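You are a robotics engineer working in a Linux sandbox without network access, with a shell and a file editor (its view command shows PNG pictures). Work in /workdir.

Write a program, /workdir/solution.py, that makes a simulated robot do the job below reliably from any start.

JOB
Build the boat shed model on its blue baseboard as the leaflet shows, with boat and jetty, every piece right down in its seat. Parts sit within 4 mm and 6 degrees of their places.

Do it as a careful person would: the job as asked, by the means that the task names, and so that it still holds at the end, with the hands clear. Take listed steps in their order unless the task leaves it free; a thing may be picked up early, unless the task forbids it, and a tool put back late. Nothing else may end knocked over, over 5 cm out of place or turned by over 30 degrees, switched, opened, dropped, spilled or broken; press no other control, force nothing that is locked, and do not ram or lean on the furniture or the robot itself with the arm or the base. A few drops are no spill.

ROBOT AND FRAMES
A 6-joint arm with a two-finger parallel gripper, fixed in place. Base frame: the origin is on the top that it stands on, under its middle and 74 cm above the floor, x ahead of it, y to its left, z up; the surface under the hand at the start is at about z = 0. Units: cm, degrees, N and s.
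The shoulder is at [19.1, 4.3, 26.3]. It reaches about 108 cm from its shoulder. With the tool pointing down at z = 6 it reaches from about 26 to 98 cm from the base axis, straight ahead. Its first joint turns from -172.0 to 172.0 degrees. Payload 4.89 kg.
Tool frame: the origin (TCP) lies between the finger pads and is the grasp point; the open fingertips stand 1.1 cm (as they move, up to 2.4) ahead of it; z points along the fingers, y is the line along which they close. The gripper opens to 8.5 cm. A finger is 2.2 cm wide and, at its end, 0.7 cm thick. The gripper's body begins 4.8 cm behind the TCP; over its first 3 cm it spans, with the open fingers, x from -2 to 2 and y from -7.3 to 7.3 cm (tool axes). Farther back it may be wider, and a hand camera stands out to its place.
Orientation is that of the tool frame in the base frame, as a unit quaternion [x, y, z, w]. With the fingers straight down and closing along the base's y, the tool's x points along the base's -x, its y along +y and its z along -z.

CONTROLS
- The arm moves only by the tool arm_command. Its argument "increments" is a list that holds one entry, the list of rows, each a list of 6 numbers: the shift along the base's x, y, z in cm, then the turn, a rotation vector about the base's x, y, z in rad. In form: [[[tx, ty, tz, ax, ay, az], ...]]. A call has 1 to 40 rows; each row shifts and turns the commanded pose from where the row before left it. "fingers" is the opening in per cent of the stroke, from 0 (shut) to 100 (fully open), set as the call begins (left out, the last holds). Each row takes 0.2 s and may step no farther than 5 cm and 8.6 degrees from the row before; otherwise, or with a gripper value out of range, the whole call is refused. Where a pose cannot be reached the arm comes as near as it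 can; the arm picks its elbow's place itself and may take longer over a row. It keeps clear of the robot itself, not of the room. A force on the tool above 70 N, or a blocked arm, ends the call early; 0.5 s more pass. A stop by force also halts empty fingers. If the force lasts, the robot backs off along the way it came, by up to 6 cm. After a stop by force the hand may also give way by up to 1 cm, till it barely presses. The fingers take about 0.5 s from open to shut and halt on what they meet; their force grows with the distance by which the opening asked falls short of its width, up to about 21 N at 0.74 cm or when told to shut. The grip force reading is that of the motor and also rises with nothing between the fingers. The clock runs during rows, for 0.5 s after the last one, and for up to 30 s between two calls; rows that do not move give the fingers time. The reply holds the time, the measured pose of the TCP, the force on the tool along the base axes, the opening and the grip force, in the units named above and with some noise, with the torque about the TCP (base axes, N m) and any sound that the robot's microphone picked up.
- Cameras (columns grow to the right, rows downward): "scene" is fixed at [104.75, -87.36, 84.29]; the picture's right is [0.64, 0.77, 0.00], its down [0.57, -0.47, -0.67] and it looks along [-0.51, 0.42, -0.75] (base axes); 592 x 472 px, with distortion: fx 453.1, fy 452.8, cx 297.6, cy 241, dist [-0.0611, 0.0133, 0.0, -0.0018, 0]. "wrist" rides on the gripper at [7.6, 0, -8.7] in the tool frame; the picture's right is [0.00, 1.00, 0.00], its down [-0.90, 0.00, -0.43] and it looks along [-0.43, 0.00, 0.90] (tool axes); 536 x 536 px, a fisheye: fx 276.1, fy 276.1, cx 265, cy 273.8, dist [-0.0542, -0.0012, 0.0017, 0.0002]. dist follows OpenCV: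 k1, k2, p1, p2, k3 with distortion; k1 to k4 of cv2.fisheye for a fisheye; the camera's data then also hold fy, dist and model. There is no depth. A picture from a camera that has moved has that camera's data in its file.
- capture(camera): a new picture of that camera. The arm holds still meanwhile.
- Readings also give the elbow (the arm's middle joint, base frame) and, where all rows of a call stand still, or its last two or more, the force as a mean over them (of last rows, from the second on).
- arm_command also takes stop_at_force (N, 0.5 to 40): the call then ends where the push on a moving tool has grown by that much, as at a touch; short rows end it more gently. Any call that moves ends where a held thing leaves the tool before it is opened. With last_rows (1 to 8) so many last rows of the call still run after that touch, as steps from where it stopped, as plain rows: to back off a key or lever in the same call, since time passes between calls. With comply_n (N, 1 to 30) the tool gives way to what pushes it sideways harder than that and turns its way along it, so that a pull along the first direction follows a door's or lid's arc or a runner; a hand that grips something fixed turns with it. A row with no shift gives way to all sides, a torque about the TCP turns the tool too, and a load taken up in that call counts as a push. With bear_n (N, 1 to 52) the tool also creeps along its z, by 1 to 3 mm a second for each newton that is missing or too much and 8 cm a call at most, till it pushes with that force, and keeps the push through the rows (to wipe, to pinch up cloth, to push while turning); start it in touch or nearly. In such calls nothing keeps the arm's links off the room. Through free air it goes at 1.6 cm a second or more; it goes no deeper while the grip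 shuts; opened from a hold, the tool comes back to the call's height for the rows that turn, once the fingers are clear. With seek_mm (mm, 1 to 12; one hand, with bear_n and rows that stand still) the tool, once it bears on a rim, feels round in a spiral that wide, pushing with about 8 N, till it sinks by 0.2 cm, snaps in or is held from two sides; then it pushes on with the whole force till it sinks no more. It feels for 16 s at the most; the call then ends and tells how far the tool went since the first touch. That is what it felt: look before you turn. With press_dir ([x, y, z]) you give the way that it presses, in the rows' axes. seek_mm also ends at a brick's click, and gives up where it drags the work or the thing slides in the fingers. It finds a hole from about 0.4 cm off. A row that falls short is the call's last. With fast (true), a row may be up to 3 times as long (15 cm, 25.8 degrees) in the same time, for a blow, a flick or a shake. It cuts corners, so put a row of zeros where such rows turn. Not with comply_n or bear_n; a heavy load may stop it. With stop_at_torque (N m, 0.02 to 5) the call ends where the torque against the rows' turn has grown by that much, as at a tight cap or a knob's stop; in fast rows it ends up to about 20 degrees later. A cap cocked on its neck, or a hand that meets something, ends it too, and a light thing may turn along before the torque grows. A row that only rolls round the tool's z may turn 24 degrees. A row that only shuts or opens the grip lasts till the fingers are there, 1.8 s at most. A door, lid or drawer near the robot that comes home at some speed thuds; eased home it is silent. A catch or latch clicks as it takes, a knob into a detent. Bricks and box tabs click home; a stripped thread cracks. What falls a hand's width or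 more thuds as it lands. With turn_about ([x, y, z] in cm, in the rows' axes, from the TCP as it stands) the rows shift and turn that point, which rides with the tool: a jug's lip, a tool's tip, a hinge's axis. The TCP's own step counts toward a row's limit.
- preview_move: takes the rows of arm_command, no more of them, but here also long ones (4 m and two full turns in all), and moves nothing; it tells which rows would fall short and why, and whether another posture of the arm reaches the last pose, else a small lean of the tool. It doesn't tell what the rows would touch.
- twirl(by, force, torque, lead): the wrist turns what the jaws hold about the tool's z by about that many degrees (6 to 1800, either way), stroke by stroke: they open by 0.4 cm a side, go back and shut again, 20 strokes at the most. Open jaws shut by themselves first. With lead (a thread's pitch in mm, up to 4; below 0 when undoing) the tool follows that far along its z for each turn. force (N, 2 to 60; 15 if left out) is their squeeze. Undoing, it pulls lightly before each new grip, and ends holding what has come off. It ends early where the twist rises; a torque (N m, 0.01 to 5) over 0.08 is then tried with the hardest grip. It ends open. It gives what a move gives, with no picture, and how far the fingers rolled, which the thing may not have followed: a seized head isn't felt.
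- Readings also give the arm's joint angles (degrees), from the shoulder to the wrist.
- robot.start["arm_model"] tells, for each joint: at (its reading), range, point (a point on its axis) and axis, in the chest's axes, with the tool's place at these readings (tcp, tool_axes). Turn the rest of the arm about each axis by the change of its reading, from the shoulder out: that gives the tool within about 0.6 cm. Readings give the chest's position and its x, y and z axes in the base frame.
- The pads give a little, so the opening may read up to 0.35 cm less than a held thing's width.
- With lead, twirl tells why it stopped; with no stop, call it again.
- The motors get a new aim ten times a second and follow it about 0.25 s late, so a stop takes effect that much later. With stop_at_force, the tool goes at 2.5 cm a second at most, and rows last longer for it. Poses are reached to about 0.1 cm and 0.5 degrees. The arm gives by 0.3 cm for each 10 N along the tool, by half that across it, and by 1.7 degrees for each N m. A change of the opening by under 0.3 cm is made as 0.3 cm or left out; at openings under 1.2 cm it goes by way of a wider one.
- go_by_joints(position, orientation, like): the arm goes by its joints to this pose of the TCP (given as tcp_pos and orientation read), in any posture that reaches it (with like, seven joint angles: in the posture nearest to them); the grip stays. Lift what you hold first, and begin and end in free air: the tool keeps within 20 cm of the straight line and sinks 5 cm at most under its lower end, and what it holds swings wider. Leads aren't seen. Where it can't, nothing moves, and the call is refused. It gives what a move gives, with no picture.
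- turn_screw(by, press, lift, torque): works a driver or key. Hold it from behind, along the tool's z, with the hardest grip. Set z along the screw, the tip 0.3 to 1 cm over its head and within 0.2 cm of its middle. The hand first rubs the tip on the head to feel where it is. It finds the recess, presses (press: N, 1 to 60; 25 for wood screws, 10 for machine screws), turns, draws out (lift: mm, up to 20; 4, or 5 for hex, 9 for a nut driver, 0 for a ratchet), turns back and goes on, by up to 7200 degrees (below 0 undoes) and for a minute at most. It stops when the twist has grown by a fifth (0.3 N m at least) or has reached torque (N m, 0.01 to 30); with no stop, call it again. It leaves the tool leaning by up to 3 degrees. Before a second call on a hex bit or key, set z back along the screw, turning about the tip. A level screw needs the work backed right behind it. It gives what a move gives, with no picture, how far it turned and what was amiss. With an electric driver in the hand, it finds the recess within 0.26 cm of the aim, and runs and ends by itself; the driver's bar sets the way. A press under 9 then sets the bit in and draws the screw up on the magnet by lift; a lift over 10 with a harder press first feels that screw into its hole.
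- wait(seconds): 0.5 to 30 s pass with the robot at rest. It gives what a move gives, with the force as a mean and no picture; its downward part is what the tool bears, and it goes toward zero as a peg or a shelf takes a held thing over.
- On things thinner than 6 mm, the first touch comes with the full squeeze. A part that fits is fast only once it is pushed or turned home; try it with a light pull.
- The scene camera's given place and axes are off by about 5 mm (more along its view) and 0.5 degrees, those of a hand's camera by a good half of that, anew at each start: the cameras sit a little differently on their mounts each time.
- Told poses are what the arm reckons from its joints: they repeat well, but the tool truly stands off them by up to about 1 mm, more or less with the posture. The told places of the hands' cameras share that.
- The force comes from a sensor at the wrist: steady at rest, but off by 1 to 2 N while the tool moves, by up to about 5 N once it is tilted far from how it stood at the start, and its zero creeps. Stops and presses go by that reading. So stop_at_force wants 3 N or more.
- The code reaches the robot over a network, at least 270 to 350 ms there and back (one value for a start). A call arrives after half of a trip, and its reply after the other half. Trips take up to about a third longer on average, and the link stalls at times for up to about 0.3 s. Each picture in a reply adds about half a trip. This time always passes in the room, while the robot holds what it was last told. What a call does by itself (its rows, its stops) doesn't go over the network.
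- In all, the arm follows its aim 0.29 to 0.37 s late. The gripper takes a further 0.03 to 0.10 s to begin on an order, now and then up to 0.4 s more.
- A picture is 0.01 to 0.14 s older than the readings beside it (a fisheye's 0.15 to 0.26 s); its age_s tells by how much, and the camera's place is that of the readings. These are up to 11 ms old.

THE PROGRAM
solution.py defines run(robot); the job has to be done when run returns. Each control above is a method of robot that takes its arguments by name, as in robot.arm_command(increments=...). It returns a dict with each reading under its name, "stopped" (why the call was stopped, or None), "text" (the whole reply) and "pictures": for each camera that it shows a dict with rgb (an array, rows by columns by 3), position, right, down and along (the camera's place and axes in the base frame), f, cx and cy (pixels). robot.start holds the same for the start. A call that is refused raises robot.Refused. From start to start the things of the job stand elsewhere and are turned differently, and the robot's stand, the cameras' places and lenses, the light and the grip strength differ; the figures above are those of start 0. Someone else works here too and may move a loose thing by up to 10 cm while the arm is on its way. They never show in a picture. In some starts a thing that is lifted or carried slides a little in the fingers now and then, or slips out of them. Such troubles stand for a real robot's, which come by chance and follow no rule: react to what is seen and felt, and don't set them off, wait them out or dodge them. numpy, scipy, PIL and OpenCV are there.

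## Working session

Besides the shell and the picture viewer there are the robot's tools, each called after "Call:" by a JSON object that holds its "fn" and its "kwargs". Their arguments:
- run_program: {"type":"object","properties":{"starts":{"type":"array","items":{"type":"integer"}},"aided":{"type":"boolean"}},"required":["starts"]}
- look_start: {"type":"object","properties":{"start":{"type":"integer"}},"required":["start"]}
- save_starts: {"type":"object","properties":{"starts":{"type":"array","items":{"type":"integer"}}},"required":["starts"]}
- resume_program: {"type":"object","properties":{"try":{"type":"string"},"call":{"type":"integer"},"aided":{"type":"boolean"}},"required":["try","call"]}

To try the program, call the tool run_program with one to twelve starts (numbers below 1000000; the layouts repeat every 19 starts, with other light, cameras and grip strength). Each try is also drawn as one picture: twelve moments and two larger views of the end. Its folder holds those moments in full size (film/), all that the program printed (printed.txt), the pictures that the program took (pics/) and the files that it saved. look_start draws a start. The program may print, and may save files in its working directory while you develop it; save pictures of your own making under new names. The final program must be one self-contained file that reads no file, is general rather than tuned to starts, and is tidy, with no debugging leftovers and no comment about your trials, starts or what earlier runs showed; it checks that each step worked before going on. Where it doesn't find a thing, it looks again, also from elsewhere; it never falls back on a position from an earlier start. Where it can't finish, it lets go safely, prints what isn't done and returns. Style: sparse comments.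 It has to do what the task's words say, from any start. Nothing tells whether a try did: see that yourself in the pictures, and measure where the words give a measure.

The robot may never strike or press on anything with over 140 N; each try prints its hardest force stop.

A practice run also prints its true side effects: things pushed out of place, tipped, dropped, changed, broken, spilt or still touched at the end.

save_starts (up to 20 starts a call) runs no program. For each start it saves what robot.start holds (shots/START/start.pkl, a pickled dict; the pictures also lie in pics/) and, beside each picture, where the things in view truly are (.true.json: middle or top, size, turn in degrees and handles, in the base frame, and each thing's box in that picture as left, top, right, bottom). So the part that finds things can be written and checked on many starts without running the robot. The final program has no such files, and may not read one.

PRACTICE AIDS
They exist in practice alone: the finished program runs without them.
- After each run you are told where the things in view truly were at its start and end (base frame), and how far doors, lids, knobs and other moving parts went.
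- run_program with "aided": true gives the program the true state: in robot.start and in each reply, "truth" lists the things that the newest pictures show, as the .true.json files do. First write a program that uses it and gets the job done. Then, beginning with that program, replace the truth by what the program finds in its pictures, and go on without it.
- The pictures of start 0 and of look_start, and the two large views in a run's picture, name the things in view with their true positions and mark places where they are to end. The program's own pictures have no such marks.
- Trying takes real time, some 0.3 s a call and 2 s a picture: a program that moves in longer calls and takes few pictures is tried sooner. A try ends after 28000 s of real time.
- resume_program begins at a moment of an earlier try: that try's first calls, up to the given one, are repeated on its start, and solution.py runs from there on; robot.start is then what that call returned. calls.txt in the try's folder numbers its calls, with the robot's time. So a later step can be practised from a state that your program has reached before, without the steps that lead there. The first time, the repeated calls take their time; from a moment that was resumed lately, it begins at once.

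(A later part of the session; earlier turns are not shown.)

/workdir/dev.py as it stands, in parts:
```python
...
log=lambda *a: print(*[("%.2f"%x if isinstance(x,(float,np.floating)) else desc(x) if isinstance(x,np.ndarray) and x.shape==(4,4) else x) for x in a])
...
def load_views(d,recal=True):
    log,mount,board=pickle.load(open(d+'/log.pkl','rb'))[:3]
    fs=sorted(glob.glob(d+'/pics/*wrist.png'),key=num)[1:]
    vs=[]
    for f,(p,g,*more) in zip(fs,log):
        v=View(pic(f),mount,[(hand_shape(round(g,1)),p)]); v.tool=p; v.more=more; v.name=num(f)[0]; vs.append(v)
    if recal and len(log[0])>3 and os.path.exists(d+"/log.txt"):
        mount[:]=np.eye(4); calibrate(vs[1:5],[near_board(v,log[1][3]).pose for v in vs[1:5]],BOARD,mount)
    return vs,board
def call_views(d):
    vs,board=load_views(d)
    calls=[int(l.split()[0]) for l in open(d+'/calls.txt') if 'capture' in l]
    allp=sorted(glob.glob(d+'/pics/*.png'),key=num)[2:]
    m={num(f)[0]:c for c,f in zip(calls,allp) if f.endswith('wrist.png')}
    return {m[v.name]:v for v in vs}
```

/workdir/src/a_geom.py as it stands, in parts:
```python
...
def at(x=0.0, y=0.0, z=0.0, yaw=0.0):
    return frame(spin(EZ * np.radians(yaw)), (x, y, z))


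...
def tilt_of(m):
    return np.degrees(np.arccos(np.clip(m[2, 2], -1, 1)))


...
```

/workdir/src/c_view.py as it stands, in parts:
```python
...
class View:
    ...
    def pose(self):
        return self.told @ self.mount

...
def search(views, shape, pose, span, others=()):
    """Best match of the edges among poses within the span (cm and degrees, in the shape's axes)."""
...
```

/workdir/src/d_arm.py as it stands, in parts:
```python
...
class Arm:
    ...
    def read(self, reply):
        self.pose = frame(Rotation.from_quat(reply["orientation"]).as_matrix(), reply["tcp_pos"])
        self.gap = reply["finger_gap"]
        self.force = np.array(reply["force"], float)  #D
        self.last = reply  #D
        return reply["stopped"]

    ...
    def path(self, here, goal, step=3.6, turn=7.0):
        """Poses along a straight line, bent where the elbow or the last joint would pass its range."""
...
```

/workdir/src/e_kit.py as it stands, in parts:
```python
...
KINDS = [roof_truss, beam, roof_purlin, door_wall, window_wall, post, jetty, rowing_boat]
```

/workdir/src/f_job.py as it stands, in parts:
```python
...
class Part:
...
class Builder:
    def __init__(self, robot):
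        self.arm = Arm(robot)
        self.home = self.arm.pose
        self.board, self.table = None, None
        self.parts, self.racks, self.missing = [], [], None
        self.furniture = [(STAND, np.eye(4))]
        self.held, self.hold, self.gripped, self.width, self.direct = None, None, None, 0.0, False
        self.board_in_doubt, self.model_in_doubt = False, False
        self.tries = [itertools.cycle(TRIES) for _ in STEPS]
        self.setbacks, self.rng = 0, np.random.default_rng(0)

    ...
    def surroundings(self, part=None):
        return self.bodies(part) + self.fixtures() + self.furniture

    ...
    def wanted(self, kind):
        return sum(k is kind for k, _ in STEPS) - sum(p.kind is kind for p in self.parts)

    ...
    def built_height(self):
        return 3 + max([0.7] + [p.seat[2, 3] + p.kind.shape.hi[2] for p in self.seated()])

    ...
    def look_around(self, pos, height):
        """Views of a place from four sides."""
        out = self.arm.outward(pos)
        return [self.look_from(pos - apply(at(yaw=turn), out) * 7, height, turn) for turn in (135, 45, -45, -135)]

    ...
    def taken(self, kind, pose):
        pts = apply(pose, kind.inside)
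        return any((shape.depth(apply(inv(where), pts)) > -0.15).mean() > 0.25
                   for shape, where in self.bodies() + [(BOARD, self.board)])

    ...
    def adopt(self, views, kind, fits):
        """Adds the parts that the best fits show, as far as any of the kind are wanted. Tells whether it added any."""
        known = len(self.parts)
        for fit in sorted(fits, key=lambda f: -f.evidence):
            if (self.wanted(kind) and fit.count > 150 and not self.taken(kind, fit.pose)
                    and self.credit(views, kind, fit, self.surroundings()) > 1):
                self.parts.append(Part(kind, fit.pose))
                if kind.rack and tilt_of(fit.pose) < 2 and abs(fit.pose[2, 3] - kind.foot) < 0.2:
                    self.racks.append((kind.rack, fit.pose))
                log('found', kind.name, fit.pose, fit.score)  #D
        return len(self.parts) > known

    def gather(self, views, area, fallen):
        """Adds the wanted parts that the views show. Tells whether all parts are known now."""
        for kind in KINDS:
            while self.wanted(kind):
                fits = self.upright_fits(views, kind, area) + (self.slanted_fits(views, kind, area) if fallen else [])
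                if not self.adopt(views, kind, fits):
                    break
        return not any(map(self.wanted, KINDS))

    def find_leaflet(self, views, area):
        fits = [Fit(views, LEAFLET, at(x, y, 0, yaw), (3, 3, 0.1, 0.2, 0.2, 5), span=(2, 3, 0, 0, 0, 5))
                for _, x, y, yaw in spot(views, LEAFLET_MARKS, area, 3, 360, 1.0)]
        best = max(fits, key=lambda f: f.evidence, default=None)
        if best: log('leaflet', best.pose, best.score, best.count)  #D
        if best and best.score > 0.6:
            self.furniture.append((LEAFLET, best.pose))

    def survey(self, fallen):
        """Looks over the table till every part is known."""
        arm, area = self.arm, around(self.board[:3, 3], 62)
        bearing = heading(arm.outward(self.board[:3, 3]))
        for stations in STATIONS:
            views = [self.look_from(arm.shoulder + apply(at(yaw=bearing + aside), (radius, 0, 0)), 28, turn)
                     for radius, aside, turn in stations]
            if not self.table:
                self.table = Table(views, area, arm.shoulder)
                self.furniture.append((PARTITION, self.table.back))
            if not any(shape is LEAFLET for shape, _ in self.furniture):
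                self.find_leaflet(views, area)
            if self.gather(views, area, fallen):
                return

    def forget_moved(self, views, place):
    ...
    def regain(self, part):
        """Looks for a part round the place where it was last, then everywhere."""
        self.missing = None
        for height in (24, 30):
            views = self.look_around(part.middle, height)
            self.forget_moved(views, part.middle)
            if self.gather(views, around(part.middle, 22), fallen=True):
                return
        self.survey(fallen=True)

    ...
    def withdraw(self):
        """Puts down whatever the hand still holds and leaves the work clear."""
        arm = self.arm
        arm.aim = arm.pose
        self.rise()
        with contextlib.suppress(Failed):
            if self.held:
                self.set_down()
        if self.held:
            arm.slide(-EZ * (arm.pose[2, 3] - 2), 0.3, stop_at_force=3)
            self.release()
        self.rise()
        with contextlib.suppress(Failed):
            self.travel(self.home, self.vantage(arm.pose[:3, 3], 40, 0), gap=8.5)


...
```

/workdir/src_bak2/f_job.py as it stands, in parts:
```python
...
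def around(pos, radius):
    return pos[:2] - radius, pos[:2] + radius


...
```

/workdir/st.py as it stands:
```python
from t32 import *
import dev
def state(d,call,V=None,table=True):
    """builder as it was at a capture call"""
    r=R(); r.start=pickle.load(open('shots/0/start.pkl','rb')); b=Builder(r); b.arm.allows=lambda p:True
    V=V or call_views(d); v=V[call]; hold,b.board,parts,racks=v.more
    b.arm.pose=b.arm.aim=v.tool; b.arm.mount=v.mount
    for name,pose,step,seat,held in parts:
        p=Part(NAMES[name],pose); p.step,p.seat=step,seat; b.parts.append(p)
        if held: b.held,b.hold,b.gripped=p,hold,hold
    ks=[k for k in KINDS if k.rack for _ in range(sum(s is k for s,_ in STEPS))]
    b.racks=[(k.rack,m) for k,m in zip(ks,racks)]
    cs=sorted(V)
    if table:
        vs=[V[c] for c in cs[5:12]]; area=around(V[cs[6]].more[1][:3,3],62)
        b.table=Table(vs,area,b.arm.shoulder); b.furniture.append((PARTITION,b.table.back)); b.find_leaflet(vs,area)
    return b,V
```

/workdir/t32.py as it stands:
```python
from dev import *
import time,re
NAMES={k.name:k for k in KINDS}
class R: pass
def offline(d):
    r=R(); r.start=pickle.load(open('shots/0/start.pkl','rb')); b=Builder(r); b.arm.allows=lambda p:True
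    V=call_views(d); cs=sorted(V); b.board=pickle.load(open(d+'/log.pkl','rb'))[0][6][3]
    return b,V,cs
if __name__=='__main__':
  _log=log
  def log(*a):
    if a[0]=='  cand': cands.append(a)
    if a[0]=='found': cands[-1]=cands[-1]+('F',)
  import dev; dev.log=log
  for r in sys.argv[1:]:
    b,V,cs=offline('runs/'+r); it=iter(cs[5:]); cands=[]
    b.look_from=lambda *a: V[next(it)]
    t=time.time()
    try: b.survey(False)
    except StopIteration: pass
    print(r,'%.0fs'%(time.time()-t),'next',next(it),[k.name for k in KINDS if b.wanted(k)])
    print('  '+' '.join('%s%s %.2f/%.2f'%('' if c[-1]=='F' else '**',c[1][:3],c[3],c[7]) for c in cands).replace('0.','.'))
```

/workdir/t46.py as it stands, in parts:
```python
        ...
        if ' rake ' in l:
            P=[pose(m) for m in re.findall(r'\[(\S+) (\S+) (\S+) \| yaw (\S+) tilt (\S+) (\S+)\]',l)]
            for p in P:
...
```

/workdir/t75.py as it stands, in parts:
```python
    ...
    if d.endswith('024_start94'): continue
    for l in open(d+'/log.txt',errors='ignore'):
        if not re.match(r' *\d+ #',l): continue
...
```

View /workdir/tmp/o.png

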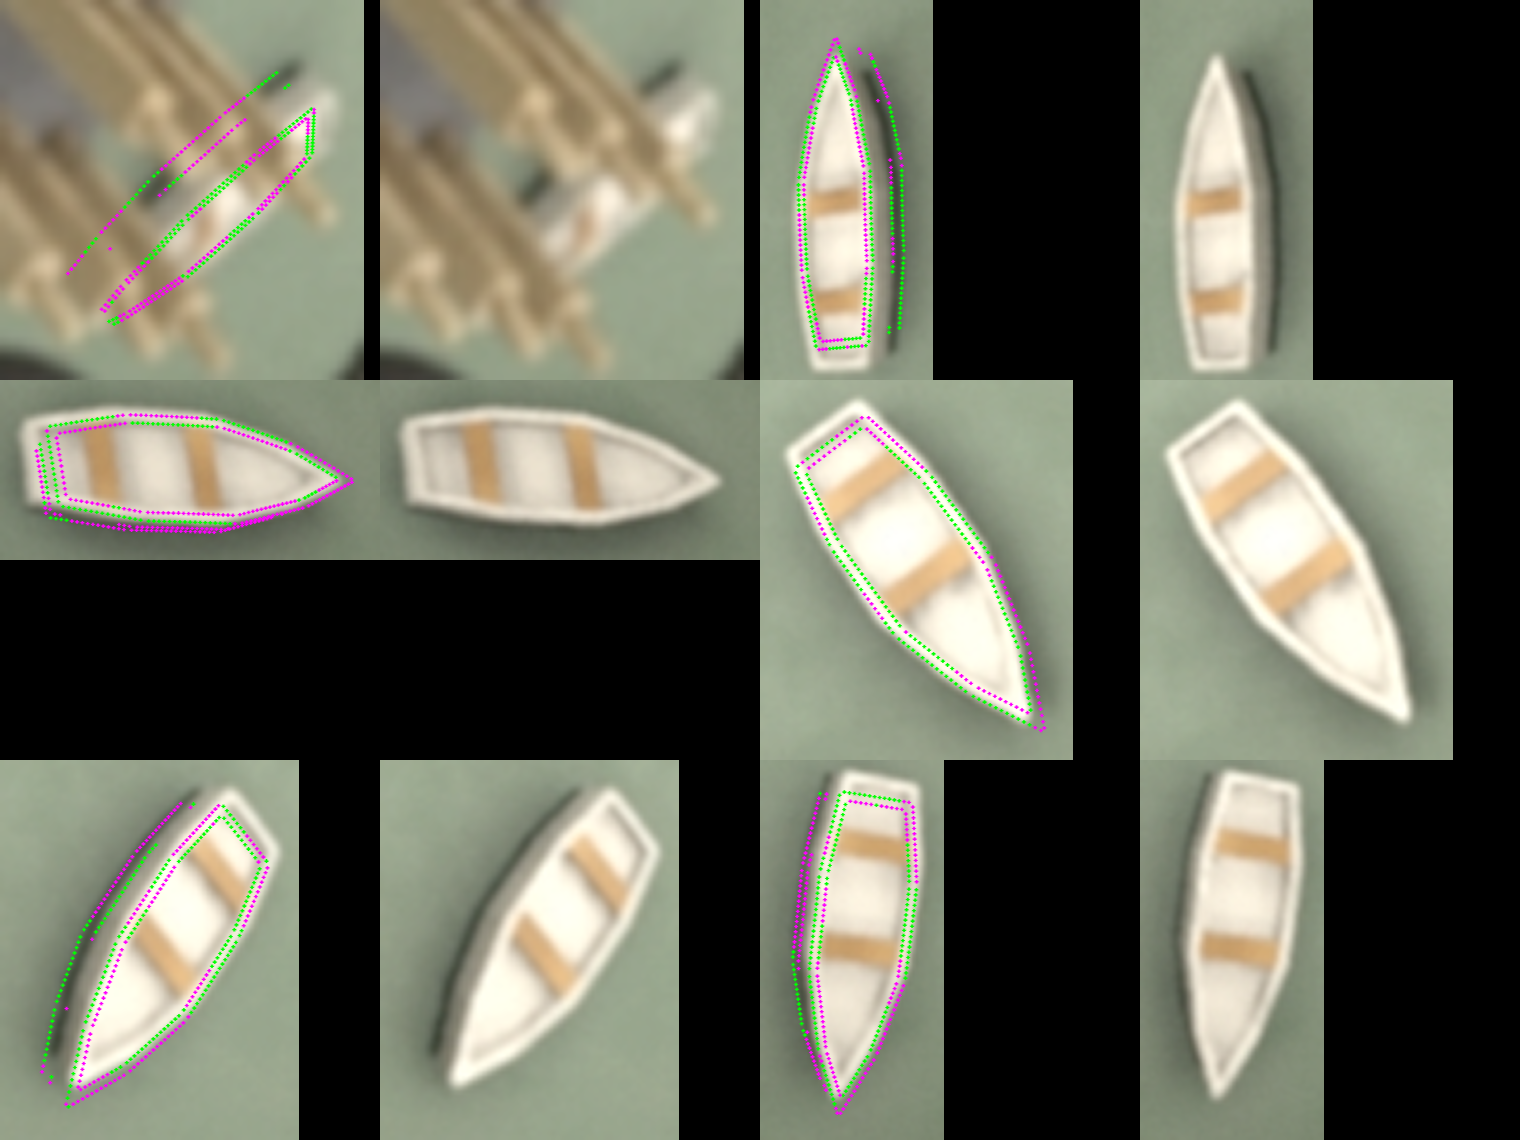

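```bash
cd /workdir && cat > t77.py <<'EOF'
from st import *
import re
# collect boat views (close + survey) from many runs, with the true pose
out=[]
for d in sorted(glob.glob('runs/031_*')+glob.glob('runs/029_*')+glob.glob('runs/02[0-6]_*')):
    if not os.path.exists(d+'/log.pkl') or not os.path.exists(d+'/log.txt'): continue
    L=open(d+'/log.txt').read().split('\n')
    if not any('calib [' in l for l in L[:8]): continue
    try: V=call_views(d)
    except Exception as e: print(d,e); continue
    cs=sorted(V)
    fo=[l for l in L if 'found boat' in l or 'cand boat' in l]
    if not fo: continue
    g=re.search(r'\[(\S+) (\S+) (\S+) \| yaw (\S+)',([l for l in fo if 'found' in l] or fo)[0]); pose=at(float(g[1]),float(g[2]),0,float(g[4]))
    rf=[int(re.search(r'#(\d+)',l)[1]) for l in L if 'refit boat' in l][:2]
    def bod(v): return [(NAMES[n].shape,p) for n,p,_,_,_ in v.more[2] if n!='boat']
    close=[(V[c],[p for n,p,_,_,_ in V[c].more[2] if n=='boat'][0]) for c in rf if c in V]
    others=bod(V[cs[12]])
    for v in [V[c] for c in cs[5:12]]+[c[0] for c in close]:
        v.img=v.img.astype(np.uint8); v.more=None; v.blockers=[(round(0,1),p) for s,p in v.blockers]; v.gap=None
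    out.append((d,pose,[V[c].name for c in cs[5:12]],cs[5:12],rf))
    print(d,fo[-1][:110],[re.sub(r'.*\] ','',l[:l.rindex('[')]) for l in L if 'refit boat' in l],flush=True)
pickle.dump(out,open('tmp/boats.pkl','wb'))
EOF
OMP_NUM_THREADS=1 python3 t77.py 2>&1 | cut -c1-190 | tail -70
```

```text
runs/022_start57  278 #82   cand boat [23.65 -67.91 0.07 | yaw 88.5 tilt 0.0 0.1] 0.99 261 [1.   0.99] 0.64 1.42 ['0.98 313 ', '0.99 261 ']
runs/022_start58  339 #102   cand boat [55.33 -86.82 0.03 | yaw -51.1 tilt 0.0 0.0] 1.00 287 [1. 1.] 0.70 1.56 ['1.00 287 ']
runs/022_start62  430 #117   cand boat [20.72 -63.20 0.11 | yaw 89.7 tilt -0.0 0.1] 1.00 261 [1. 1.] 0.63 1.40 ['0.99 261 ', '0.90 319 ', '1.00 261 ']
runs/022_start63  395 #115   cand boat [49.28 -82.44 0.17 | yaw -53.4 tilt -0.0 0.1] 1.00 287 [0.98 1.  ] 0.79 1.66 ['1.00 287 ', '1.00 287 ']
runs/022_start64  130 #38 found boat [61.10 -88.53 0.14 | yaw -120.4 tilt -0.1 0.0] 0.90 []
runs/022_start65  227 #65   cand boat [35.13 -83.56 0.03 | yaw -113.5 tilt 0.1 0.1] 0.96 287 [0.98 0.97] 0.78 1.60 ['0.96 287 ']
runs/022_start69  338 #101   cand boat [23.30 -67.66 0.06 | yaw -90.6 tilt -0.0 0.1] 0.98 287 [0.9  0.99] 0.78 1.63 ['0.95 343 ', '0.98 287 ']
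runs/022_start70  452 #124   cand boat [21.33 -63.22 0.15 | yaw 90.1 tilt 0.0 0.1] 1.00 261 [1. 1.] 0.64 1.43 ['0.99 261 ', '0.88 319 ', '1.00 261 ']
runs/022_start71  321 #96   cand boat [22.06 -63.08 0.09 | yaw 89.9 tilt 0.0 0.1] 0.98 261 [1.   0.98] 0.64 1.43 ['0.87 319 ', '0.98 261 ']
runs/022_start73  447 #117   cand boat [19.93 -71.67 0.08 | yaw 90.0 tilt 0.0 0.1] 0.99 261 [1.   0.99] 0.62 1.38 ['1.00 261 ', '0.88 319 ', '0.99 261 ']
runs/022_start74  141 #38 found boat [55.50 -89.04 0.10 | yaw 92.5 tilt -0.0 0.1] 0.93 []
runs/022_start75  311 #96   cand boat [22.59 -76.27 0.13 | yaw 89.9 tilt 0.0 0.1] 0.97 261 [1.   0.97] 0.64 1.41 ['0.96 290 ', '0.97 261 ']
runs/024_start78   96 #38 found boat [59.29 -82.33 -0.03 | yaw -70.6 tilt 0.0 0.0] 0.90 []
runs/024_start79  244 #94   cand boat [19.83 -65.67 0.00 | yaw 90.2 tilt -0.0 -0.0] 0.99 261 [1.   0.99] 0.68 1.52 ['0.96 295 ', '0.99 261 ']
runs/024_start80  241 #93   cand boat [25.30 -71.24 0.09 | yaw -90.4 tilt 0.0 0.1] 0.99 287 [0.97 1.  ] 0.78 1.65 ['0.95 310 ', '0.99 287 ']
runs/024_start81  329 #116   cand boat [23.59 -69.76 0.13 | yaw 89.6 tilt 0.0 0.1] 1.00 261 [1. 1.] 0.65 1.43 ['1.00 261 ', '0.92 319 ', '1.00 261 ']
runs/024_start83  490 #190   cand boat [23.95 -69.33 0.13 | yaw 89.6 tilt 0.0 0.1] 0.99 261 [1.   0.99] 0.68 1.52 ['0.99 263 ', '0.96 261 ', '0.99 261 ']
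runs/024_start85  266 #98   cand boat [25.37 -68.13 0.07 | yaw 89.7 tilt -0.0 0.1] 0.99 261 [1.   0.99] 0.61 1.36 ['1.00 261 ', '0.99 261 ']
runs/024_start86  260 #101   cand boat [20.12 -63.53 0.14 | yaw 89.9 tilt -0.0 0.1] 0.97 261 [1.   0.97] 0.62 1.38 ['0.94 304 ', '0.97 261 ']
runs/024_start87  263 #97   cand boat [19.04 -63.36 0.10 | yaw -90.3 tilt 0.0 0.2] 0.97 287 [1.   0.97] 0.77 1.62 ['0.95 307 ', '0.97 287 ']
runs/024_start89  298 #101   cand boat [18.85 -63.74 0.10 | yaw 89.8 tilt 0.0 0.1] 1.00 261 [1. 1.] 0.61 1.35 ['1.00 261 ', '0.87 319 ', '1.00 261 ']
runs/024_start91  309 #117   cand boat [24.87 -72.21 0.15 | yaw 89.4 tilt 0.0 0.1] 0.99 261 [1.   0.99] 0.62 1.37 ['0.86 319 ', '0.99 261 ']
runs/024_start92  413 #152   cand boat [22.46 -66.07 0.08 | yaw 89.6 tilt 0.0 0.1] 0.99 261 [1.   0.99] 0.65 1.44 ['1.00 261 ', '0.93 319 ', '0.99 261 ']
runs/024_start94  298 #119   cand boat [24.48 -70.77 0.10 | yaw 89.3 tilt 0.0 0.1] 1.00 261 [1. 1.] 0.67 1.48 ['0.95 290 ', '1.00 261 ']
runs/029_start100  339 #136   cand boat [20.65 -63.32 0.15 | yaw 89.9 tilt 0.0 0.2] 0.98 261 [0.98 0.98] 0.63 1.41 ['1.00 261 ', '0.92 304 ', '0.98 261 ']
runs/029_start101  180 #79   cand boat [49.83 -84.68 0.11 | yaw -29.5 tilt -0.1 0.1] 1.00 287 [1. 1.] 0.76 1.67 ['1.00 287 ']
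runs/029_start102  343 #136   cand boat [19.99 -64.90 0.09 | yaw 90.1 tilt -0.0 0.1] 0.98 261 [1.   0.98] 0.65 1.45 ['0.99 261 ', '0.89 319 ', '0.98 261 ']
runs/029_start103  162 #63   cand boat [35.01 -83.51 0.06 | yaw -113.7 tilt 0.0 0.0] 0.97 287 [0.96 0.98] 0.79 1.62 ['0.97 287 ']
runs/029_start78  234 #99   cand boat [18.68 -63.66 0.03 | yaw 89.5 tilt 0.0 0.0] 0.99 261 [1.   0.99] 0.58 1.28 ['0.99 261 ', '0.99 261 ']
runs/029_start94  249 #117   cand boat [24.45 -70.76 0.13 | yaw 89.0 tilt 0.0 0.1] 0.98 261 [0.99 0.98] 0.67 1.48 ['0.95 290 ', '0.98 261 ']
runs/029_start95  190 #80   cand boat [23.97 -68.40 0.14 | yaw 89.6 tilt -0.0 0.1] 0.99 261 [1.   0.99] 0.63 1.40 ['0.98 313 ', '0.99 261 ']
runs/029_start96  207 #80   cand boat [55.20 -86.96 0.05 | yaw -51.6 tilt -0.0 0.1] 1.00 287 [1. 1.] 0.72 1.61 ['1.00 287 ']
runs/029_start97  237 #96   cand boat [18.14 -63.92 0.14 | yaw 89.6 tilt -0.0 0.1] 0.99 261 [1.   0.99] 0.66 1.47 ['0.97 276 ', '0.99 261 ']
runs/029_start98  239 #95   cand boat [19.16 -65.81 0.10 | yaw 90.1 tilt 0.0 0.1] 0.98 261 [1.   0.98] 0.62 1.39 ['0.95 304 ', '0.98 261 ']
runs/029_start99  367 #150   cand boat [25.29 -71.21 0.11 | yaw -90.5 tilt 0.0 0.1] 0.99 287 [0.99 0.99] 0.76 1.65 ['0.95 343 ', '0.99 287 ']
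runs/031_start104  243 #95   cand boat [24.79 -67.67 0.06 | yaw 119.7 tilt -0.0 0.0] 0.97 261 [1.   0.96] 0.63 1.39 ['1.00 261 ', '0.97 261 ']
runs/031_start105  358 #144   cand boat [61.10 -84.27 0.06 | yaw -169.9 tilt -0.0 0.0] 0.56 1249 [0.35 0.6 ] 0.87 0.84 []
runs/031_start106  253 #96   cand boat [20.43 -65.43 0.09 | yaw -90.3 tilt 0.0 0.1] 0.98 287 [1.   0.97] 0.76 1.63 ['0.97 307 ', '0.98 287 ']
runs/031_start107  241 #96   cand boat [23.76 -67.58 -0.04 | yaw -90.0 tilt 0.0 0.0] 1.00 287 [1. 1.] 0.75 1.67 ['0.94 343 ', '1.00 287 ']
runs/031_start108  310 #119   cand boat [21.43 -63.18 0.10 | yaw -90.2 tilt 0.0 0.1] 0.99 287 [1.   0.99] 0.77 1.65 ['1.00 261 ', '1.00 288 ', '0.99 287 ']
runs/031_start109  236 #97   cand boat [20.62 -68.96 0.09 | yaw 89.5 tilt 0.0 0.1] 0.99 261 [1.   0.99] 0.58 1.30 ['0.88 319 ', '0.99 261 ']
runs/031_start110  280 #117   cand boat [24.91 -72.23 0.10 | yaw 89.4 tilt 0.0 0.1] 0.99 261 [1.   0.99] 0.70 1.55 ['0.87 319 ', '0.99 261 ']
runs/031_start111  333 #133   cand boat [22.45 -66.14 0.08 | yaw -90.2 tilt 0.0 0.1] 0.98 287 [1.   0.98] 0.75 1.64 ['0.98 261 ', '0.99 287 ', '0.98 287 ']
runs/031_start112  312 #129   cand boat [23.64 -66.59 0.06 | yaw -89.9 tilt 0.0 0.0] 0.98 287 [0.99 0.98] 0.79 1.64 ['0.97 261 ', '0.98 287 ']
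runs/031_start113  228 #96   cand boat [24.48 -70.26 0.13 | yaw 89.4 tilt 0.0 0.1] 1.00 261 [1. 1.] 0.65 1.45 ['0.95 290 ', '1.00 261 ']
runs/031_start114  209 #80   cand boat [23.72 -68.34 0.07 | yaw 88.2 tilt 0.0 0.1] 0.97 261 [1.   0.97] 0.64 1.41 ['0.98 276 ', '0.97 261 ']
runs/031_start115  219 #78   cand boat [55.32 -86.85 0.10 | yaw -51.6 tilt -0.1 0.1] 0.98 287 [0.91 1.  ] 0.73 1.61 ['0.98 287 ']
```

```bash
cd /workdir && for d in runs/031_* runs/029_*; do echo -n "$d: "; grep "found" $d/log.txt | head -19 | awk '{printf "%s:%s ", substr($4,1,2), $NF}'; echo; done; python3 - <<'EOF'
import cv2,glob,numpy as np
for d in sorted(glob.glob('/workdir/runs/031_*')+glob.glob('/workdir/runs/029_*')):
    fs=sorted(glob.glob(d+'/pics/*wrist.png'))[6:13]
    im=np.array([cv2.imread(f) for f in fs])[:,60:350,100:440]
    g=im[...,1].astype(np.float32)
    lap=np.mean([np.percentile(np.abs(cv2.Laplacian(cv2.GaussianBlur(x,(0,0),.7),cv2.CV_32F)),99)/np.percentile(np.abs(cv2.Laplacian(cv2.GaussianBlur(x,(0,0),2),cv2.CV_32F)),99) for x in g])
    print(d[-9:],'median',np.median(g),'sat %.4f'%(im.max(-1)>=254).mean(),'sharp %.2f'%lap)
EOF
```

```text
runs/031_start104: tr:0.83 tr:0.78 tr:0.76 be:0.92 be:0.94 pu:0.83 pu:0.81 pu:0.88 do:0.83 wi:0.84 wi:0.72 po:0.84 po:0.83 po:0.82 po:0.78 po:0.75 po:0.81 je:0.79 bo:0.89 
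runs/031_start105: tr:0.82 tr:0.75 tr:0.72 be:0.82 be:0.82 pu:0.78 pu:0.71 do:0.62 wi:0.66 po:0.68 po:0.66 po:0.63 po:0.62 po:0.63 je:0.64 pu:0.83 wi:0.71 po:0.68 
runs/031_start106: tr:0.85 tr:0.80 tr:0.79 be:0.91 be:0.91 pu:0.90 pu:0.82 pu:0.84 do:0.78 wi:0.86 wi:0.80 po:0.81 po:0.80 po:0.82 po:0.82 po:0.80 po:0.77 je:0.83 bo:0.88 
runs/031_start107: tr:0.87 tr:0.80 tr:0.77 be:0.92 be:0.92 pu:0.86 pu:0.85 pu:0.88 do:0.79 wi:0.82 wi:0.79 po:0.85 po:0.82 po:0.81 po:0.80 po:0.83 po:0.80 je:0.77 bo:0.98 
runs/031_start108: tr:0.86 tr:0.77 tr:0.75 be:0.92 be:0.92 pu:0.85 pu:0.80 pu:0.93 do:0.84 wi:0.79 wi:0.75 po:0.86 po:0.84 po:0.80 po:0.82 po:0.78 po:0.79 je:0.78 bo:0.95 
runs/031_start109: tr:0.84 tr:0.78 tr:0.77 be:0.93 be:0.91 pu:0.93 pu:0.72 pu:0.74 do:0.82 wi:0.78 wi:0.77 po:0.83 po:0.82 po:0.82 po:0.82 po:0.84 po:0.87 je:0.69 bo:0.88 
runs/031_start110: tr:0.86 tr:0.80 tr:0.74 be:0.92 be:0.93 pu:0.83 pu:0.76 do:0.69 wi:0.84 wi:0.79 po:0.79 po:0.77 po:0.79 po:0.78 po:0.78 po:0.74 je:0.78 bo:0.86 pu:0.84 
runs/031_start111: tr:0.85 tr:0.81 tr:0.80 be:0.94 be:0.93 pu:0.89 pu:0.92 pu:0.86 do:0.81 wi:0.85 wi:0.82 po:0.84 po:0.86 po:0.84 po:0.85 po:0.79 po:0.79 je:0.80 bo:0.96 
runs/031_start112: tr:0.86 tr:0.82 tr:0.78 be:0.91 be:0.95 pu:0.82 pu:0.84 pu:0.74 do:0.81 wi:0.79 wi:0.80 po:0.84 po:0.79 po:0.81 po:0.79 po:0.79 po:0.80 je:0.74 bo:0.94 
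runs/031_start113: tr:0.82 tr:0.77 tr:0.74 be:0.86 be:0.85 pu:0.75 pu:0.79 pu:0.70 do:0.67 wi:0.76 wi:0.73 po:0.75 po:0.74 po:0.71 po:0.71 po:0.72 po:0.70 je:0.62 bo:0.78 
runs/031_start114: tr:0.86 tr:0.79 tr:0.80 be:0.93 be:0.90 pu:0.86 pu:0.86 pu:0.92 do:0.83 wi:0.83 wi:0.72 po:0.82 po:0.81 po:0.78 po:0.77 po:0.75 po:0.82 je:0.70 bo:0.96 
runs/031_start115: tr:0.84 tr:0.81 tr:0.83 be:0.93 be:0.94 pu:0.82 pu:0.85 pu:0.73 do:0.81 wi:0.78 wi:0.79 po:0.84 po:0.83 po:0.83 po:0.82 po:0.83 po:0.81 je:0.74 bo:0.98 
runs/029_start100: tr:0.84 tr:0.80 tr:0.72 be:0.90 be:0.90 pu:0.73 pu:0.70 pu:0.73 do:0.72 wi:0.81 wi:0.74 po:0.76 po:0.78 po:0.73 po:0.75 po:0.74 po:0.70 je:0.84 bo:0.87 
runs/029_start101: tr:0.87 tr:0.76 tr:0.75 be:0.91 be:0.95 pu:0.87 pu:0.85 pu:0.85 do:0.79 wi:0.84 wi:0.82 po:0.82 po:0.81 po:0.82 po:0.83 po:0.80 po:0.77 je:0.92 bo:0.85 
runs/029_start102: tr:0.84 tr:0.83 tr:0.74 be:0.93 be:0.92 pu:0.90 pu:0.68 pu:0.68 do:0.77 wi:0.74 wi:0.73 po:0.81 po:0.80 po:0.79 po:0.76 po:0.73 po:0.75 je:0.72 bo:0.86 
runs/029_start103: tr:0.80 tr:0.73 tr:0.72 be:0.92 be:0.90 pu:0.82 pu:0.67 pu:0.65 do:0.78 wi:0.80 wi:0.74 po:0.74 po:0.73 po:0.72 po:0.70 po:0.69 po:0.73 je:0.62 bo:0.92 
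runs/029_start104: 
runs/029_start78: tr:0.87 tr:0.83 tr:0.78 be:0.90 be:0.91 pu:0.81 pu:0.84 pu:0.89 do:0.80 wi:0.82 wi:0.83 po:0.82 po:0.80 po:0.80 po:0.79 po:0.80 po:0.78 je:0.90 bo:0.88 
runs/029_start94: tr:0.79 tr:0.77 tr:0.70 be:0.88 be:0.87 pu:0.79 pu:0.67 do:0.77 wi:0.73 wi:0.68 po:0.78 po:0.73 po:0.75 po:0.75 po:0.72 po:0.74 je:0.64 bo:0.85 pu:0.78 
runs/029_start95: tr:0.87 tr:0.81 tr:0.81 be:0.92 be:0.93 pu:0.88 pu:0.87 pu:0.95 do:0.85 wi:0.81 wi:0.80 po:0.84 po:0.84 po:0.86 po:0.81 po:0.82 po:0.79 je:0.77 bo:0.98 
runs/029_start96: tr:0.84 tr:0.79 tr:0.75 be:0.91 be:0.93 pu:0.84 pu:0.83 pu:0.74 do:0.77 wi:0.79 wi:0.76 po:0.80 po:0.81 po:0.77 po:0.75 po:0.79 po:0.73 je:0.80 bo:0.94 
runs/029_start97: tr:0.85 tr:0.77 tr:0.75 be:0.89 be:0.87 pu:0.84 pu:0.81 pu:0.87 do:0.66 wi:0.78 wi:0.70 po:0.75 po:0.70 po:0.69 po:0.67 po:0.66 po:0.63 je:0.85 bo:0.78 
runs/029_start98: tr:0.90 tr:0.85 tr:0.83 be:0.94 be:0.93 pu:0.86 pu:0.83 pu:0.81 do:0.80 wi:0.84 wi:0.83 po:0.81 po:0.84 po:0.82 po:0.84 po:0.82 po:0.80 je:0.75 bo:0.97 
runs/029_start99: tr:0.79 tr:0.74 tr:0.75 be:0.82 be:0.78 pu:0.79 pu:0.73 pu:0.77 wi:0.66 wi:0.61 po:0.64 po:0.62 je:0.65 bo:0.73 do:0.62 po:0.67 po:0.66 po:0.62 po:0.61 
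_start100 median 99.0 sat 0.0000 sharp 3.05
_start101 median 107.0 sat 0.0000 sharp 4.08
_start102 median 93.0 sat 0.0000 sharp 3.03
_start103 median 112.0 sat 0.0000 sharp 3.73
_start104 median 124.0 sat 0.0000 sharp 3.23
9_start78 median 99.0 sat 0.0003 sharp 4.72
9_start94 median 86.0 sat 0.0000 sharp 3.10
9_start95 median 89.0 sat 0.0000 sharp 4.72
9_start96 median 99.0 sat 0.0000 sharp 3.36
9_start97 median 90.0 sat 0.0000 sharp 3.02
9_start98 median 103.0 sat 0.0002 sharp 4.77
9_start99 median 110.0 sat 0.0000 sharp 3.57
_start104 median 105.0 sat 0.0003 sharp 3.57
_start105 median 120.0 sat 0.0020 sharp 2.78
_start106 median 112.0 sat 0.0006 sharp 4.09
_start107 median 90.0 sat 0.0000 sharp 4.45
_start108 median 96.0 sat 0.0000 sharp 4.24
_start109 median 103.0 sat 0.0000 sharp 3.96
_start110 median 120.0 sat 0.0005 sharp 3.45
_start111 median 98.0 sat 0.0000 sharp 4.60
_start112 median 97.0 sat 0.0000 sharp 3.84
_start113 median 108.0 sat 0.0000 sharp 3.27
_start114 median 100.0 sat 0.0000 sharp 4.48
_start115 median 100.0 sat 0.0001 sharp 4.84
```

```bash
cd /workdir && for d in runs/031_start105 runs/029_start99 runs/031_start110 runs/029_start94; do echo $d; grep "cand" $d/log.txt | awk '$NF<1.0' | cut -c1-130| head -24; done
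```

```text
runs/031_start105
 103 #38   cand window wall [62.22 -58.67 0.56 | yaw 134.4 tilt 0.3 -0.1] 0.56 1352 [0.49 0.61] 0.88 0.93
 107 #38   cand window wall [62.22 -58.67 0.56 | yaw 134.4 tilt 0.3 -0.1] 0.56 1352 [0.49 0.61] 0.88 0.93
 117 #38   cand post [49.38 -65.03 0.47 | yaw 38.7 tilt -0.0 0.0] 0.58 1448 [0.62 0.52] 0.93 0.96
 117 #38   cand post [49.38 -65.03 0.47 | yaw 39.1 tilt -0.0 0.0] 0.58 1448 [0.62 0.52] 0.93 0.96
 120 #38   cand post [49.38 -65.03 0.47 | yaw 38.7 tilt -0.0 0.0] 0.58 1448 [0.62 0.52] 0.93 0.96
 120 #38   cand post [49.38 -65.03 0.47 | yaw 39.1 tilt -0.0 0.0] 0.58 1448 [0.62 0.52] 0.93 0.96
 123 #38   cand boat [61.05 -84.27 0.13 | yaw -170.1 tilt -0.0 0.0] 0.58 1476 [0.47 0.61] 0.84 0.96
 358 #144   cand boat [61.10 -84.27 0.06 | yaw -169.9 tilt -0.0 0.0] 0.56 1249 [0.35 0.6 ] 0.87 0.84
runs/029_start99
  90 #38   cand door wall [58.61 -62.08 0.57 | yaw 135.0 tilt 0.1 -0.1] 0.59 2260 [0.58 0.62] 0.86 0.99
 121 #38   cand post [52.70 -68.31 0.41 | yaw 39.2 tilt 0.1 0.1] 0.55 1657 [0.55 0.56] 0.97 0.91
 121 #38   cand post [52.70 -68.31 0.41 | yaw 39.2 tilt 0.1 0.1] 0.54 1657 [0.55 0.55] 0.97 0.90
 121 #38   cand post [49.36 -64.91 0.44 | yaw 38.8 tilt 0.1 -0.0] 0.53 1676 [0.48 0.6 ] 0.87 0.89
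 121 #38   cand post [56.02 -71.50 0.43 | yaw 40.9 tilt -0.1 -0.1] 0.53 1586 [0.58 0.47] 0.92 0.88
 121 #38   cand post [56.02 -71.49 0.39 | yaw 41.7 tilt -0.0 -0.2] 0.53 1588 [0.57 0.46] 0.93 0.88
 121 #38   cand post [52.75 -68.22 0.41 | yaw 45.0 tilt 0.1 -0.3] 0.53 1659 [0.55 0.51] 0.95 0.88
 121 #38   cand post [52.74 -68.25 0.41 | yaw 44.0 tilt 0.1 -0.2] 0.52 1660 [0.54 0.53] 0.96 0.87
 121 #38   cand post [49.34 -64.92 0.46 | yaw 36.8 tilt -0.1 0.0] 0.52 1677 [0.48 0.55] 0.85 0.87
 121 #38   cand post [45.96 -68.46 0.43 | yaw 40.3 tilt 0.0 0.1] 0.50 1285 [0.55 0.41] 0.81 0.84
 121 #38   cand post [45.94 -68.43 0.45 | yaw 36.5 tilt 0.1 0.0] 0.50 1278 [0.52 0.43] 0.79 0.83
 121 #38   cand post [56.06 -71.58 0.40 | yaw -8.4 tilt 0.1 0.0] 0.45 1517 [0.44 0.49] 0.93 0.76
 131 #38   cand post [52.70 -68.31 0.41 | yaw 39.1 tilt 0.1 0.1] 0.55 1657 [0.55 0.56] 0.97 0.91
 131 #38   cand post [52.70 -68.31 0.41 | yaw 39.1 tilt 0.1 0.1] 0.55 1657 [0.55 0.56] 0.97 0.91
 131 #38   cand post [52.70 -68.31 0.41 | yaw 39.2 tilt 0.1 0.1] 0.54 1657 [0.55 0.55] 0.97 0.90
 131 #38   cand post [49.36 -64.91 0.44 | yaw 38.8 tilt 0.1 -0.0] 0.53 1676 [0.48 0.6 ] 0.87 0.89
 131 #38   cand post [56.02 -71.50 0.43 | yaw 40.9 tilt -0.1 -0.1] 0.53 1586 [0.58 0.47] 0.92 0.88
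 131 #38   cand post [52.76 -68.23 0.42 | yaw 45.3 tilt 0.1 -0.3] 0.53 1661 [0.55 0.51] 0.95 0.88
 131 #38   cand post [56.02 -71.49 0.39 | yaw 41.7 tilt -0.0 -0.2] 0.53 1588 [0.57 0.46] 0.93 0.88
 131 #38   cand post [52.75 -68.23 0.42 | yaw 44.7 tilt 0.1 -0.3] 0.53 1661 [0.55 0.52] 0.95 0.88
 131 #38   cand post [52.74 -68.25 0.41 | yaw 44.0 tilt 0.1 -0.2] 0.52 1660 [0.54 0.53] 0.96 0.87
 131 #38   cand post [49.34 -64.92 0.46 | yaw 36.8 tilt -0.1 0.0] 0.52 1677 [0.48 0.55] 0.85 0.87
 131 #38   cand post [45.96 -68.46 0.43 | yaw 40.3 tilt 0.0 0.1] 0.50 1285 [0.55 0.41] 0.81 0.84
 131 #38   cand post [45.94 -68.43 0.45 | yaw 36.5 tilt 0.1 0.0] 0.50 1278 [0.52 0.43] 0.79 0.83
runs/031_start110
  86 #38   cand purlin [12.98 -12.37 0.00 | yaw 140.6 tilt -0.0 -0.0] 0.75 486 [0.36 0.89] 1.00 0.86
runs/029_start94
  80 #38   cand purlin [25.80 -17.74 0.18 | yaw 134.7 tilt 0.0 0.0] 0.55 1019 [0.55 0.53] 0.96 0.91
  85 #38   cand purlin [16.26 -7.99 0.00 | yaw 134.8 tilt -0.0 -0.0] 0.56 653 [0.49 0.62] 0.69 0.93
  85 #38   cand purlin [25.80 -17.74 0.18 | yaw 134.7 tilt 0.0 0.0] 0.55 1019 [0.55 0.53] 0.96 0.91
```

```bash
cd /workdir && python3 - <<'EOF'
def sub(f,a,b):
    s=open(f).read(); assert s.count(a)==1,(f,a,s.count(a)); open(f,'w').write(s.replace(a,b))
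f='src/f_job.py'
sub(f,'''        self.parts, self.racks, self.missing = [], [], None
''','''        self.parts, self.racks, self.leads, self.missing = [], [], [], None
''')
sub(f,'''        """Adds the parts that the best fits show, as far as any of the kind are wanted. Tells whether it added any."""
        known = len(self.parts)
        for fit in sorted(fits, key=lambda f: -f.evidence):
            if (self.wanted(kind) and fit.count > 150 and not self.taken(kind, fit.pose)
                    and self.credit(views, kind, fit, self.surroundings()) > 1):
                self.parts.append(Part(kind, fit.pose))
                if kind.rack and tilt_of(fit.pose) < 2 and abs(fit.pose[2, 3] - kind.foot) < 0.2:
                    self.racks.append((kind.rack, fit.pose))
                log('found', kind.name, fit.pose, fit.score)  #D
        return len(self.parts) > known
''','''        """Adds the wanted parts that the best fits show and notes doubtful ones. Tells whether it added any."""
        known = len(self.parts)
        for fit in sorted(fits, key=lambda f: -f.evidence):
            if not self.wanted(kind) or fit.count < 150 or self.taken(kind, fit.pose):
                continue
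            credit = self.credit(views, kind, fit, self.surroundings())
            if credit > 1:
                self.parts.append(Part(kind, fit.pose))
                if kind.rack and tilt_of(fit.pose) < 2 and abs(fit.pose[2, 3] - kind.foot) < 0.2:
                    self.racks.append((kind.rack, fit.pose))
                log('found', kind.name, fit.pose, fit.score)  #D
            elif credit > 0.65:
                self.leads.append((credit, Part(kind, fit.pose)))
        return len(self.parts) > known
''')
sub(f,'''        """Adds the wanted parts that the views show. Tells whether all parts are known now."""
        for kind in KINDS:
''','''        """Adds the wanted parts that the views show. Tells whether all parts are known now."""
        self.leads = []
        for kind in KINDS:
''')
sub(f,'''    def find_leaflet(self, views, area):
''','''    def follow_leads(self, fallen):
        """Takes a closer look at the doubtful parts. Tells whether all parts are known now."""
        visited = []
        for _, part in sorted(self.leads, key=lambda lead: -lead[0]):
            fresh = len(visited) < 5 and all(np.linalg.norm(part.middle - place) > 5 for place in visited)
            if fresh and self.wanted(part.kind) and not self.taken(part.kind, part.pose):
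                log('lead', part.kind.name, part.pose)  #D
                visited.append(part.middle)
                views = self.look_around(part.middle, max(17, self.built_height() + 4))
                if self.gather(views, around(part.middle, 20), fallen):
                    return True

    def find_leaflet(self, views, area):
''')
sub(f,'''            if self.gather(views, area, fallen):
                return
''','''            if self.gather(views, area, fallen) or self.follow_leads(fallen):
                return
''')
sub(f,'''            if self.gather(views, around(part.middle, 22), fallen=True):
                return
''','''            if self.gather(views, around(part.middle, 22), fallen=True) or self.follow_leads(fallen=True):
                return
''')
EOF
sed -n 1,200p t44.py | head -60
```

```text
# kinematic dry run of the whole build from the surveyed state
from st import *
import dev
RUN={2:'016_start40',3:'016_start41'}; RUN.update({s%19:'017_start%d'%s for s in range(42,54)})
RUN.update({s%19:'022_start%d'%s for s in (57,58,73,74,75)})
def surveyed(k):
    d='runs/'+RUN[k]; f='tmp/sv%d.pkl'%k
    if not os.path.exists(f):
        V=call_views(d); c=next(c for c in sorted(V) if len(V[c].more[2])==19); b,_=state(d,c,V)
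        pickle.dump((V[c].more,b.table.__dict__,[m for _,m in b.furniture]),open(f,'wb'))
    (hold,board,parts,racks),t,fu=pickle.load(open(f,'rb'))
    r=R(); r.start=pickle.load(open('shots/0/start.pkl','rb')); b=Builder(r); b.board=board
    b.parts=[Part(NAMES[n],p) for n,p,*_ in parts]
    ks=[k for k in KINDS if k.rack for _ in range(sum(s is k for s,_ in STEPS))]
    b.racks=[(k.rack,m) for k,m in zip(ks,racks)]; b.table=Table.__new__(Table); b.table.__dict__.update(t)
    a=b.arm; b.furniture=list(zip((STAND,PARTITION,LEAFLET),fu))
    def allows(P):
        Q=np.array([a.posture(p) for p in P]); return Q[:,0].min()>-108.5 and Q[:,1].max()<161 and np.abs(Q[:,2]).max()<175 and (len(P)<20 or np.abs(np.diff(Q[:,2])).max()<100)
    def follow(P,rest=2,gap=None,**k):
        if P: a.pose=a.aim=P[-1]
        if gap is not None: a.gap=gap
    a.allows=allows; a.follow=follow; a.look=lambda:None
    return b
def dry(k):
    b=surveyed(k); a=b.arm; out=[]; b.refit=lambda *x:None; b.measure_hold=lambda *x:None
    def grip(g): a.gap=g or b._w
    a.grip=grip
    for step,(kind,seat) in enumerate(STEPS):
        for tries in range(5):
            parts=sorted(b.loose(kind),key=lambda p:np.linalg.norm(p.middle-b.board[:3,3]))
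            plan=part=None
            for part in parts:
                plan=b.first_allowed(part,b.plans(part,seat))
                if plan: break
            if not plan:
                part=parts[0]; S=b.strokes(part); out.append('%s:rake(%d)'%(kind.name,len(S)))
                if not S: return out
                part.pose=shifted(part.pose,(S[0][-1]-S[0][0])[:3,3]*(.6,.6,0)); continue
            b._w=plan.grip.width
            try:
                b.pick(part,plan)
                if plan.direct:
                    s,short=min(b.targets(b.room(),kind,b.hold,b.width,seat),key=lambda t:t[1])
                    b.travel(b.over(s,max(b.built_height()-3-seat[2,3],kind.entry)+1.8)); b.held=None; part.step,part.seat=step,s
                    if kind is roof_purlin: b.look_around(b.board[:3,3],b.built_height()+9)
                    break
                out.append('%s:stage%s'%(kind.name,str(plan.grip.desc).replace('array','').replace('np.float64','').replace(' ','')))
                P=b.places(); b.travel(*[shifted(p@inv(b.hold),EZ*3) for p in P[:8]]); b.held=None; part.pose=P[0]
            except Failed as e: out.append('%s:FAIL %s'%(kind.name,e)); return out
        else: out.append('LOOP'); return out
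    return out
if __name__=='__main__':
    dev.log=lambda *a:None
    for k in map(int,sys.argv[1:]):
        t=time.time(); print(k,dry(k),'%.0fs'%(time.time()-t),flush=True)
```

```bash
cd /workdir && python3 - <<'EOF'
def sub(f,a,b):
    s=open(f).read(); assert s.count(a)==1,(f,a,s.count(a)); open(f,'w').write(s.replace(a,b))
f='src/f_job.py'
sub(f,'''                views = self.look_around(part.middle, max(17, self.built_height() + 4))
                if self.gather(views, around(part.middle, 20), fallen):
                    return True
''','''                with contextlib.suppress(Failed):
                    views = self.look_around(part.middle, max(17, self.built_height() + 4))
                    if self.gather(views, around(part.middle, 20), fallen):
                        return True
''')
EOF
grep -h "leaflet" runs/031_*/log.txt runs/029_*/log.txt | awk '{printf "%s ",$(NF-1)}'; echo; cat t75.py; python3 t75.py 031 2>&1 | cut -c1-220
```

```text
0.93 0.90 0.99 1.00 1.00 1.00 0.96 1.00 1.00 0.92 1.00 0.98 0.91 0.98 0.93 1.00 1.00 0.99 1.00 1.00 0.93 0.99 0.96 
import glob,re,numpy as np,sys,collections
D=collections.defaultdict(list)
num=lambda s:[float(x) for x in re.findall(r'-?\d+\.?\d*',s)]
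for d in sorted(sum([glob.glob('runs/%s*'%a) for a in sys.argv[1:]],[])):
    if d.endswith('024_start94'): continue
    for l in open(d+'/log.txt',errors='ignore'):
        if not re.match(r' *\d+ #',l): continue
        t,c,s=l.split(None,2); w=d[5:].replace('_start','/')+c
        if s.startswith('board '):
            v=num(s); D['board score'].append((v[6],w)); D['board supp'].append((min(v[8:10]),w))
        elif s.startswith('refit'):
            k=s[6:s.index('[')]; v=num(s); D['refit '+k].append((round(min(v[6]/.6,min(v[8:10])/.42),2),w))
        elif s.startswith('sits'):
            k=s[5:s.index('[')]; v=num(s); m='4' if v[7]>400 else '1'
            if v[7]>=40: D['sits score '+k+m].append((v[6],w)); D['sits -off '+k+m].append((-v[8],w))
        elif s.startswith('found'):
            D['found '+s[6:s.index('[')]].append((num(s)[6],w))
for k in sorted(D): print(k,len(D[k]),' '.join('%.2f(%s)'%x for x in sorted(D[k])[:4]))
board score 1047 0.69(031/104#462) 0.69(031/109#635) 0.70(031/109#481) 0.71(031/111#599)
board supp 1047 0.57(031/109#635) 0.58(031/109#481) 0.58(031/109#599) 0.61(031/112#367)
found beam  24 0.82(031/105#38) 0.82(031/105#38) 0.85(031/113#38) 0.86(031/113#38)
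found boat  13 0.78(031/113#38) 0.86(031/110#38) 0.88(031/106#38) 0.88(031/109#38)
found door wall  12 0.62(031/105#38) 0.67(031/113#38) 0.69(031/110#38) 0.78(031/106#38)
found jetty  13 0.62(031/113#38) 0.64(031/105#38) 0.69(031/109#38) 0.70(031/114#38)
found post  72 0.62(031/105#38) 0.63(031/105#38) 0.63(031/105#38) 0.66(031/105#38)
found purlin  43 0.69(031/104#485) 0.69(031/108#525) 0.70(031/113#38) 0.71(031/105#38)
found truss  37 0.72(031/105#38) 0.74(031/110#38) 0.74(031/113#38) 0.75(031/105#38)
found window wall  24 0.66(031/105#38) 0.71(031/105#60) 0.72(031/104#38) 0.72(031/114#38)
refit beam  52 1.55(031/109#347) 1.57(031/107#346) 1.57(031/115#297) 1.60(031/106#350)
refit boat  23 1.45(031/110#102) 1.47(031/109#82) 1.57(031/107#80) 1.58(031/113#80)
refit door wall  11 1.38(031/104#115) 1.42(031/108#142) 1.48(031/111#153) 1.50(031/106#116)
refit jetty  22 1.18(031/104#42) 1.33(031/105#82) 1.38(031/107#42) 1.40(031/112#93)
refit post  66 1.43(031/107#177) 1.43(031/113#178) 1.45(031/113#223) 1.47(031/104#177)
refit purlin  83 0.00(031/104#471) 0.00(031/115#420) 0.43(031/114#510) 1.25(031/109#535)
refit truss  68 1.60(031/114#409) 1.62(031/104#407) 1.62(031/106#420) 1.62(031/107#441)
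refit window wall  22 1.33(031/108#163) 1.40(031/110#158) 1.40(031/110#180) 1.43(031/104#135)
sits -off beam 1 22 -0.14(031/111#363) -0.13(031/107#363) -0.10(031/109#340) -0.10(031/115#315)
sits -off beam 4 2 -0.12(031/112#488) -0.09(031/112#488)
sits -off boat 1 11 -0.09(031/106#112) -0.09(031/108#138) -0.09(031/109#116) -0.09(031/112#145)
sits -off boat 4 3 -0.07(031/104#462) -0.06(031/104#523) -0.03(031/108#493)
sits -off door wall 1 11 -0.06(031/111#170) -0.05(031/108#159) -0.05(031/110#154) -0.04(031/106#133)
sits -off jetty 1 12 -0.09(031/109#78) -0.08(031/106#76) -0.07(031/111#74) -0.06(031/112#109)
sits -off jetty 4 38 -0.22(031/106#477) -0.18(031/110#555) -0.16(031/112#488) -0.13(031/106#592)
sits -off post 1 67 -0.25(031/114#297) -0.24(031/111#318) -0.21(031/109#286) -0.21(031/115#269)
sits -off post 4 1 -0.10(031/112#488)
sits -off purlin 1 33 -0.46(031/111#494) -0.38(031/112#672) -0.37(031/108#481) -0.35(031/113#453)
sits -off purlin 4 72 -0.18(031/109#635) -0.18(031/109#635) -0.18(031/112#684) -0.17(031/109#599)
sits -off truss 1 33 -0.11(031/108#401) -0.11(031/108#429) -0.10(031/111#467) -0.09(031/112#444)
sits -off truss 4 113 -0.17(031/109#635) -0.15(031/109#635) -0.15(031/109#635) -0.13(031/108#695)
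sits -off window wall 1 22 -0.11(031/109#179) -0.08(031/108#200) -0.07(031/104#152) -0.06(031/111#210)
sits score beam 1 22 0.79(031/113#327) 0.80(031/112#367) 0.81(031/113#359) 0.83(031/114#354)
sits score beam 4 2 0.82(031/112#488) 0.87(031/112#488)
sits score boat 1 11 0.97(031/115#95) 0.99(031/104#111) 0.99(031/107#112) 0.99(031/109#116)
sits score boat 4 3 0.85(031/104#462) 0.85(031/108#493) 0.93(031/104#523)
sits score door wall 1 11 0.86(031/109#136) 0.87(031/113#134) 0.89(031/107#132) 0.89(031/114#118)
sits score jetty 1 12 0.78(031/105#100) 0.89(031/108#60) 0.95(031/109#78) 0.96(031/112#109)
sits score jetty 4 38 0.80(031/109#481) 0.80(031/110#512) 0.80(031/110#555) 0.80(031/112#596)
sits score post 1 67 0.74(031/113#196) 0.76(031/112#488) 0.77(031/107#193) 0.82(031/104#194)
sits score post 4 1 0.76(031/112#488)
sits score purlin 1 33 0.77(031/113#531) 0.81(031/104#553) 0.84(031/114#558) 0.85(031/108#683)
sits score purlin 4 72 0.79(031/114#503) 0.81(031/104#565) 0.81(031/112#596) 0.81(031/113#465)
sits score truss 1 33 0.96(031/113#430) 0.98(031/106#392) 0.98(031/106#416) 0.98(031/107#411)
sits score truss 4 113 0.74(031/110#555) 0.74(031/112#596) 0.76(031/109#635) 0.77(031/104#565)
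sits score window wall 1 22 0.76(031/107#152) 0.77(031/106#164) 0.79(031/113#154) 0.80(031/104#152)
```

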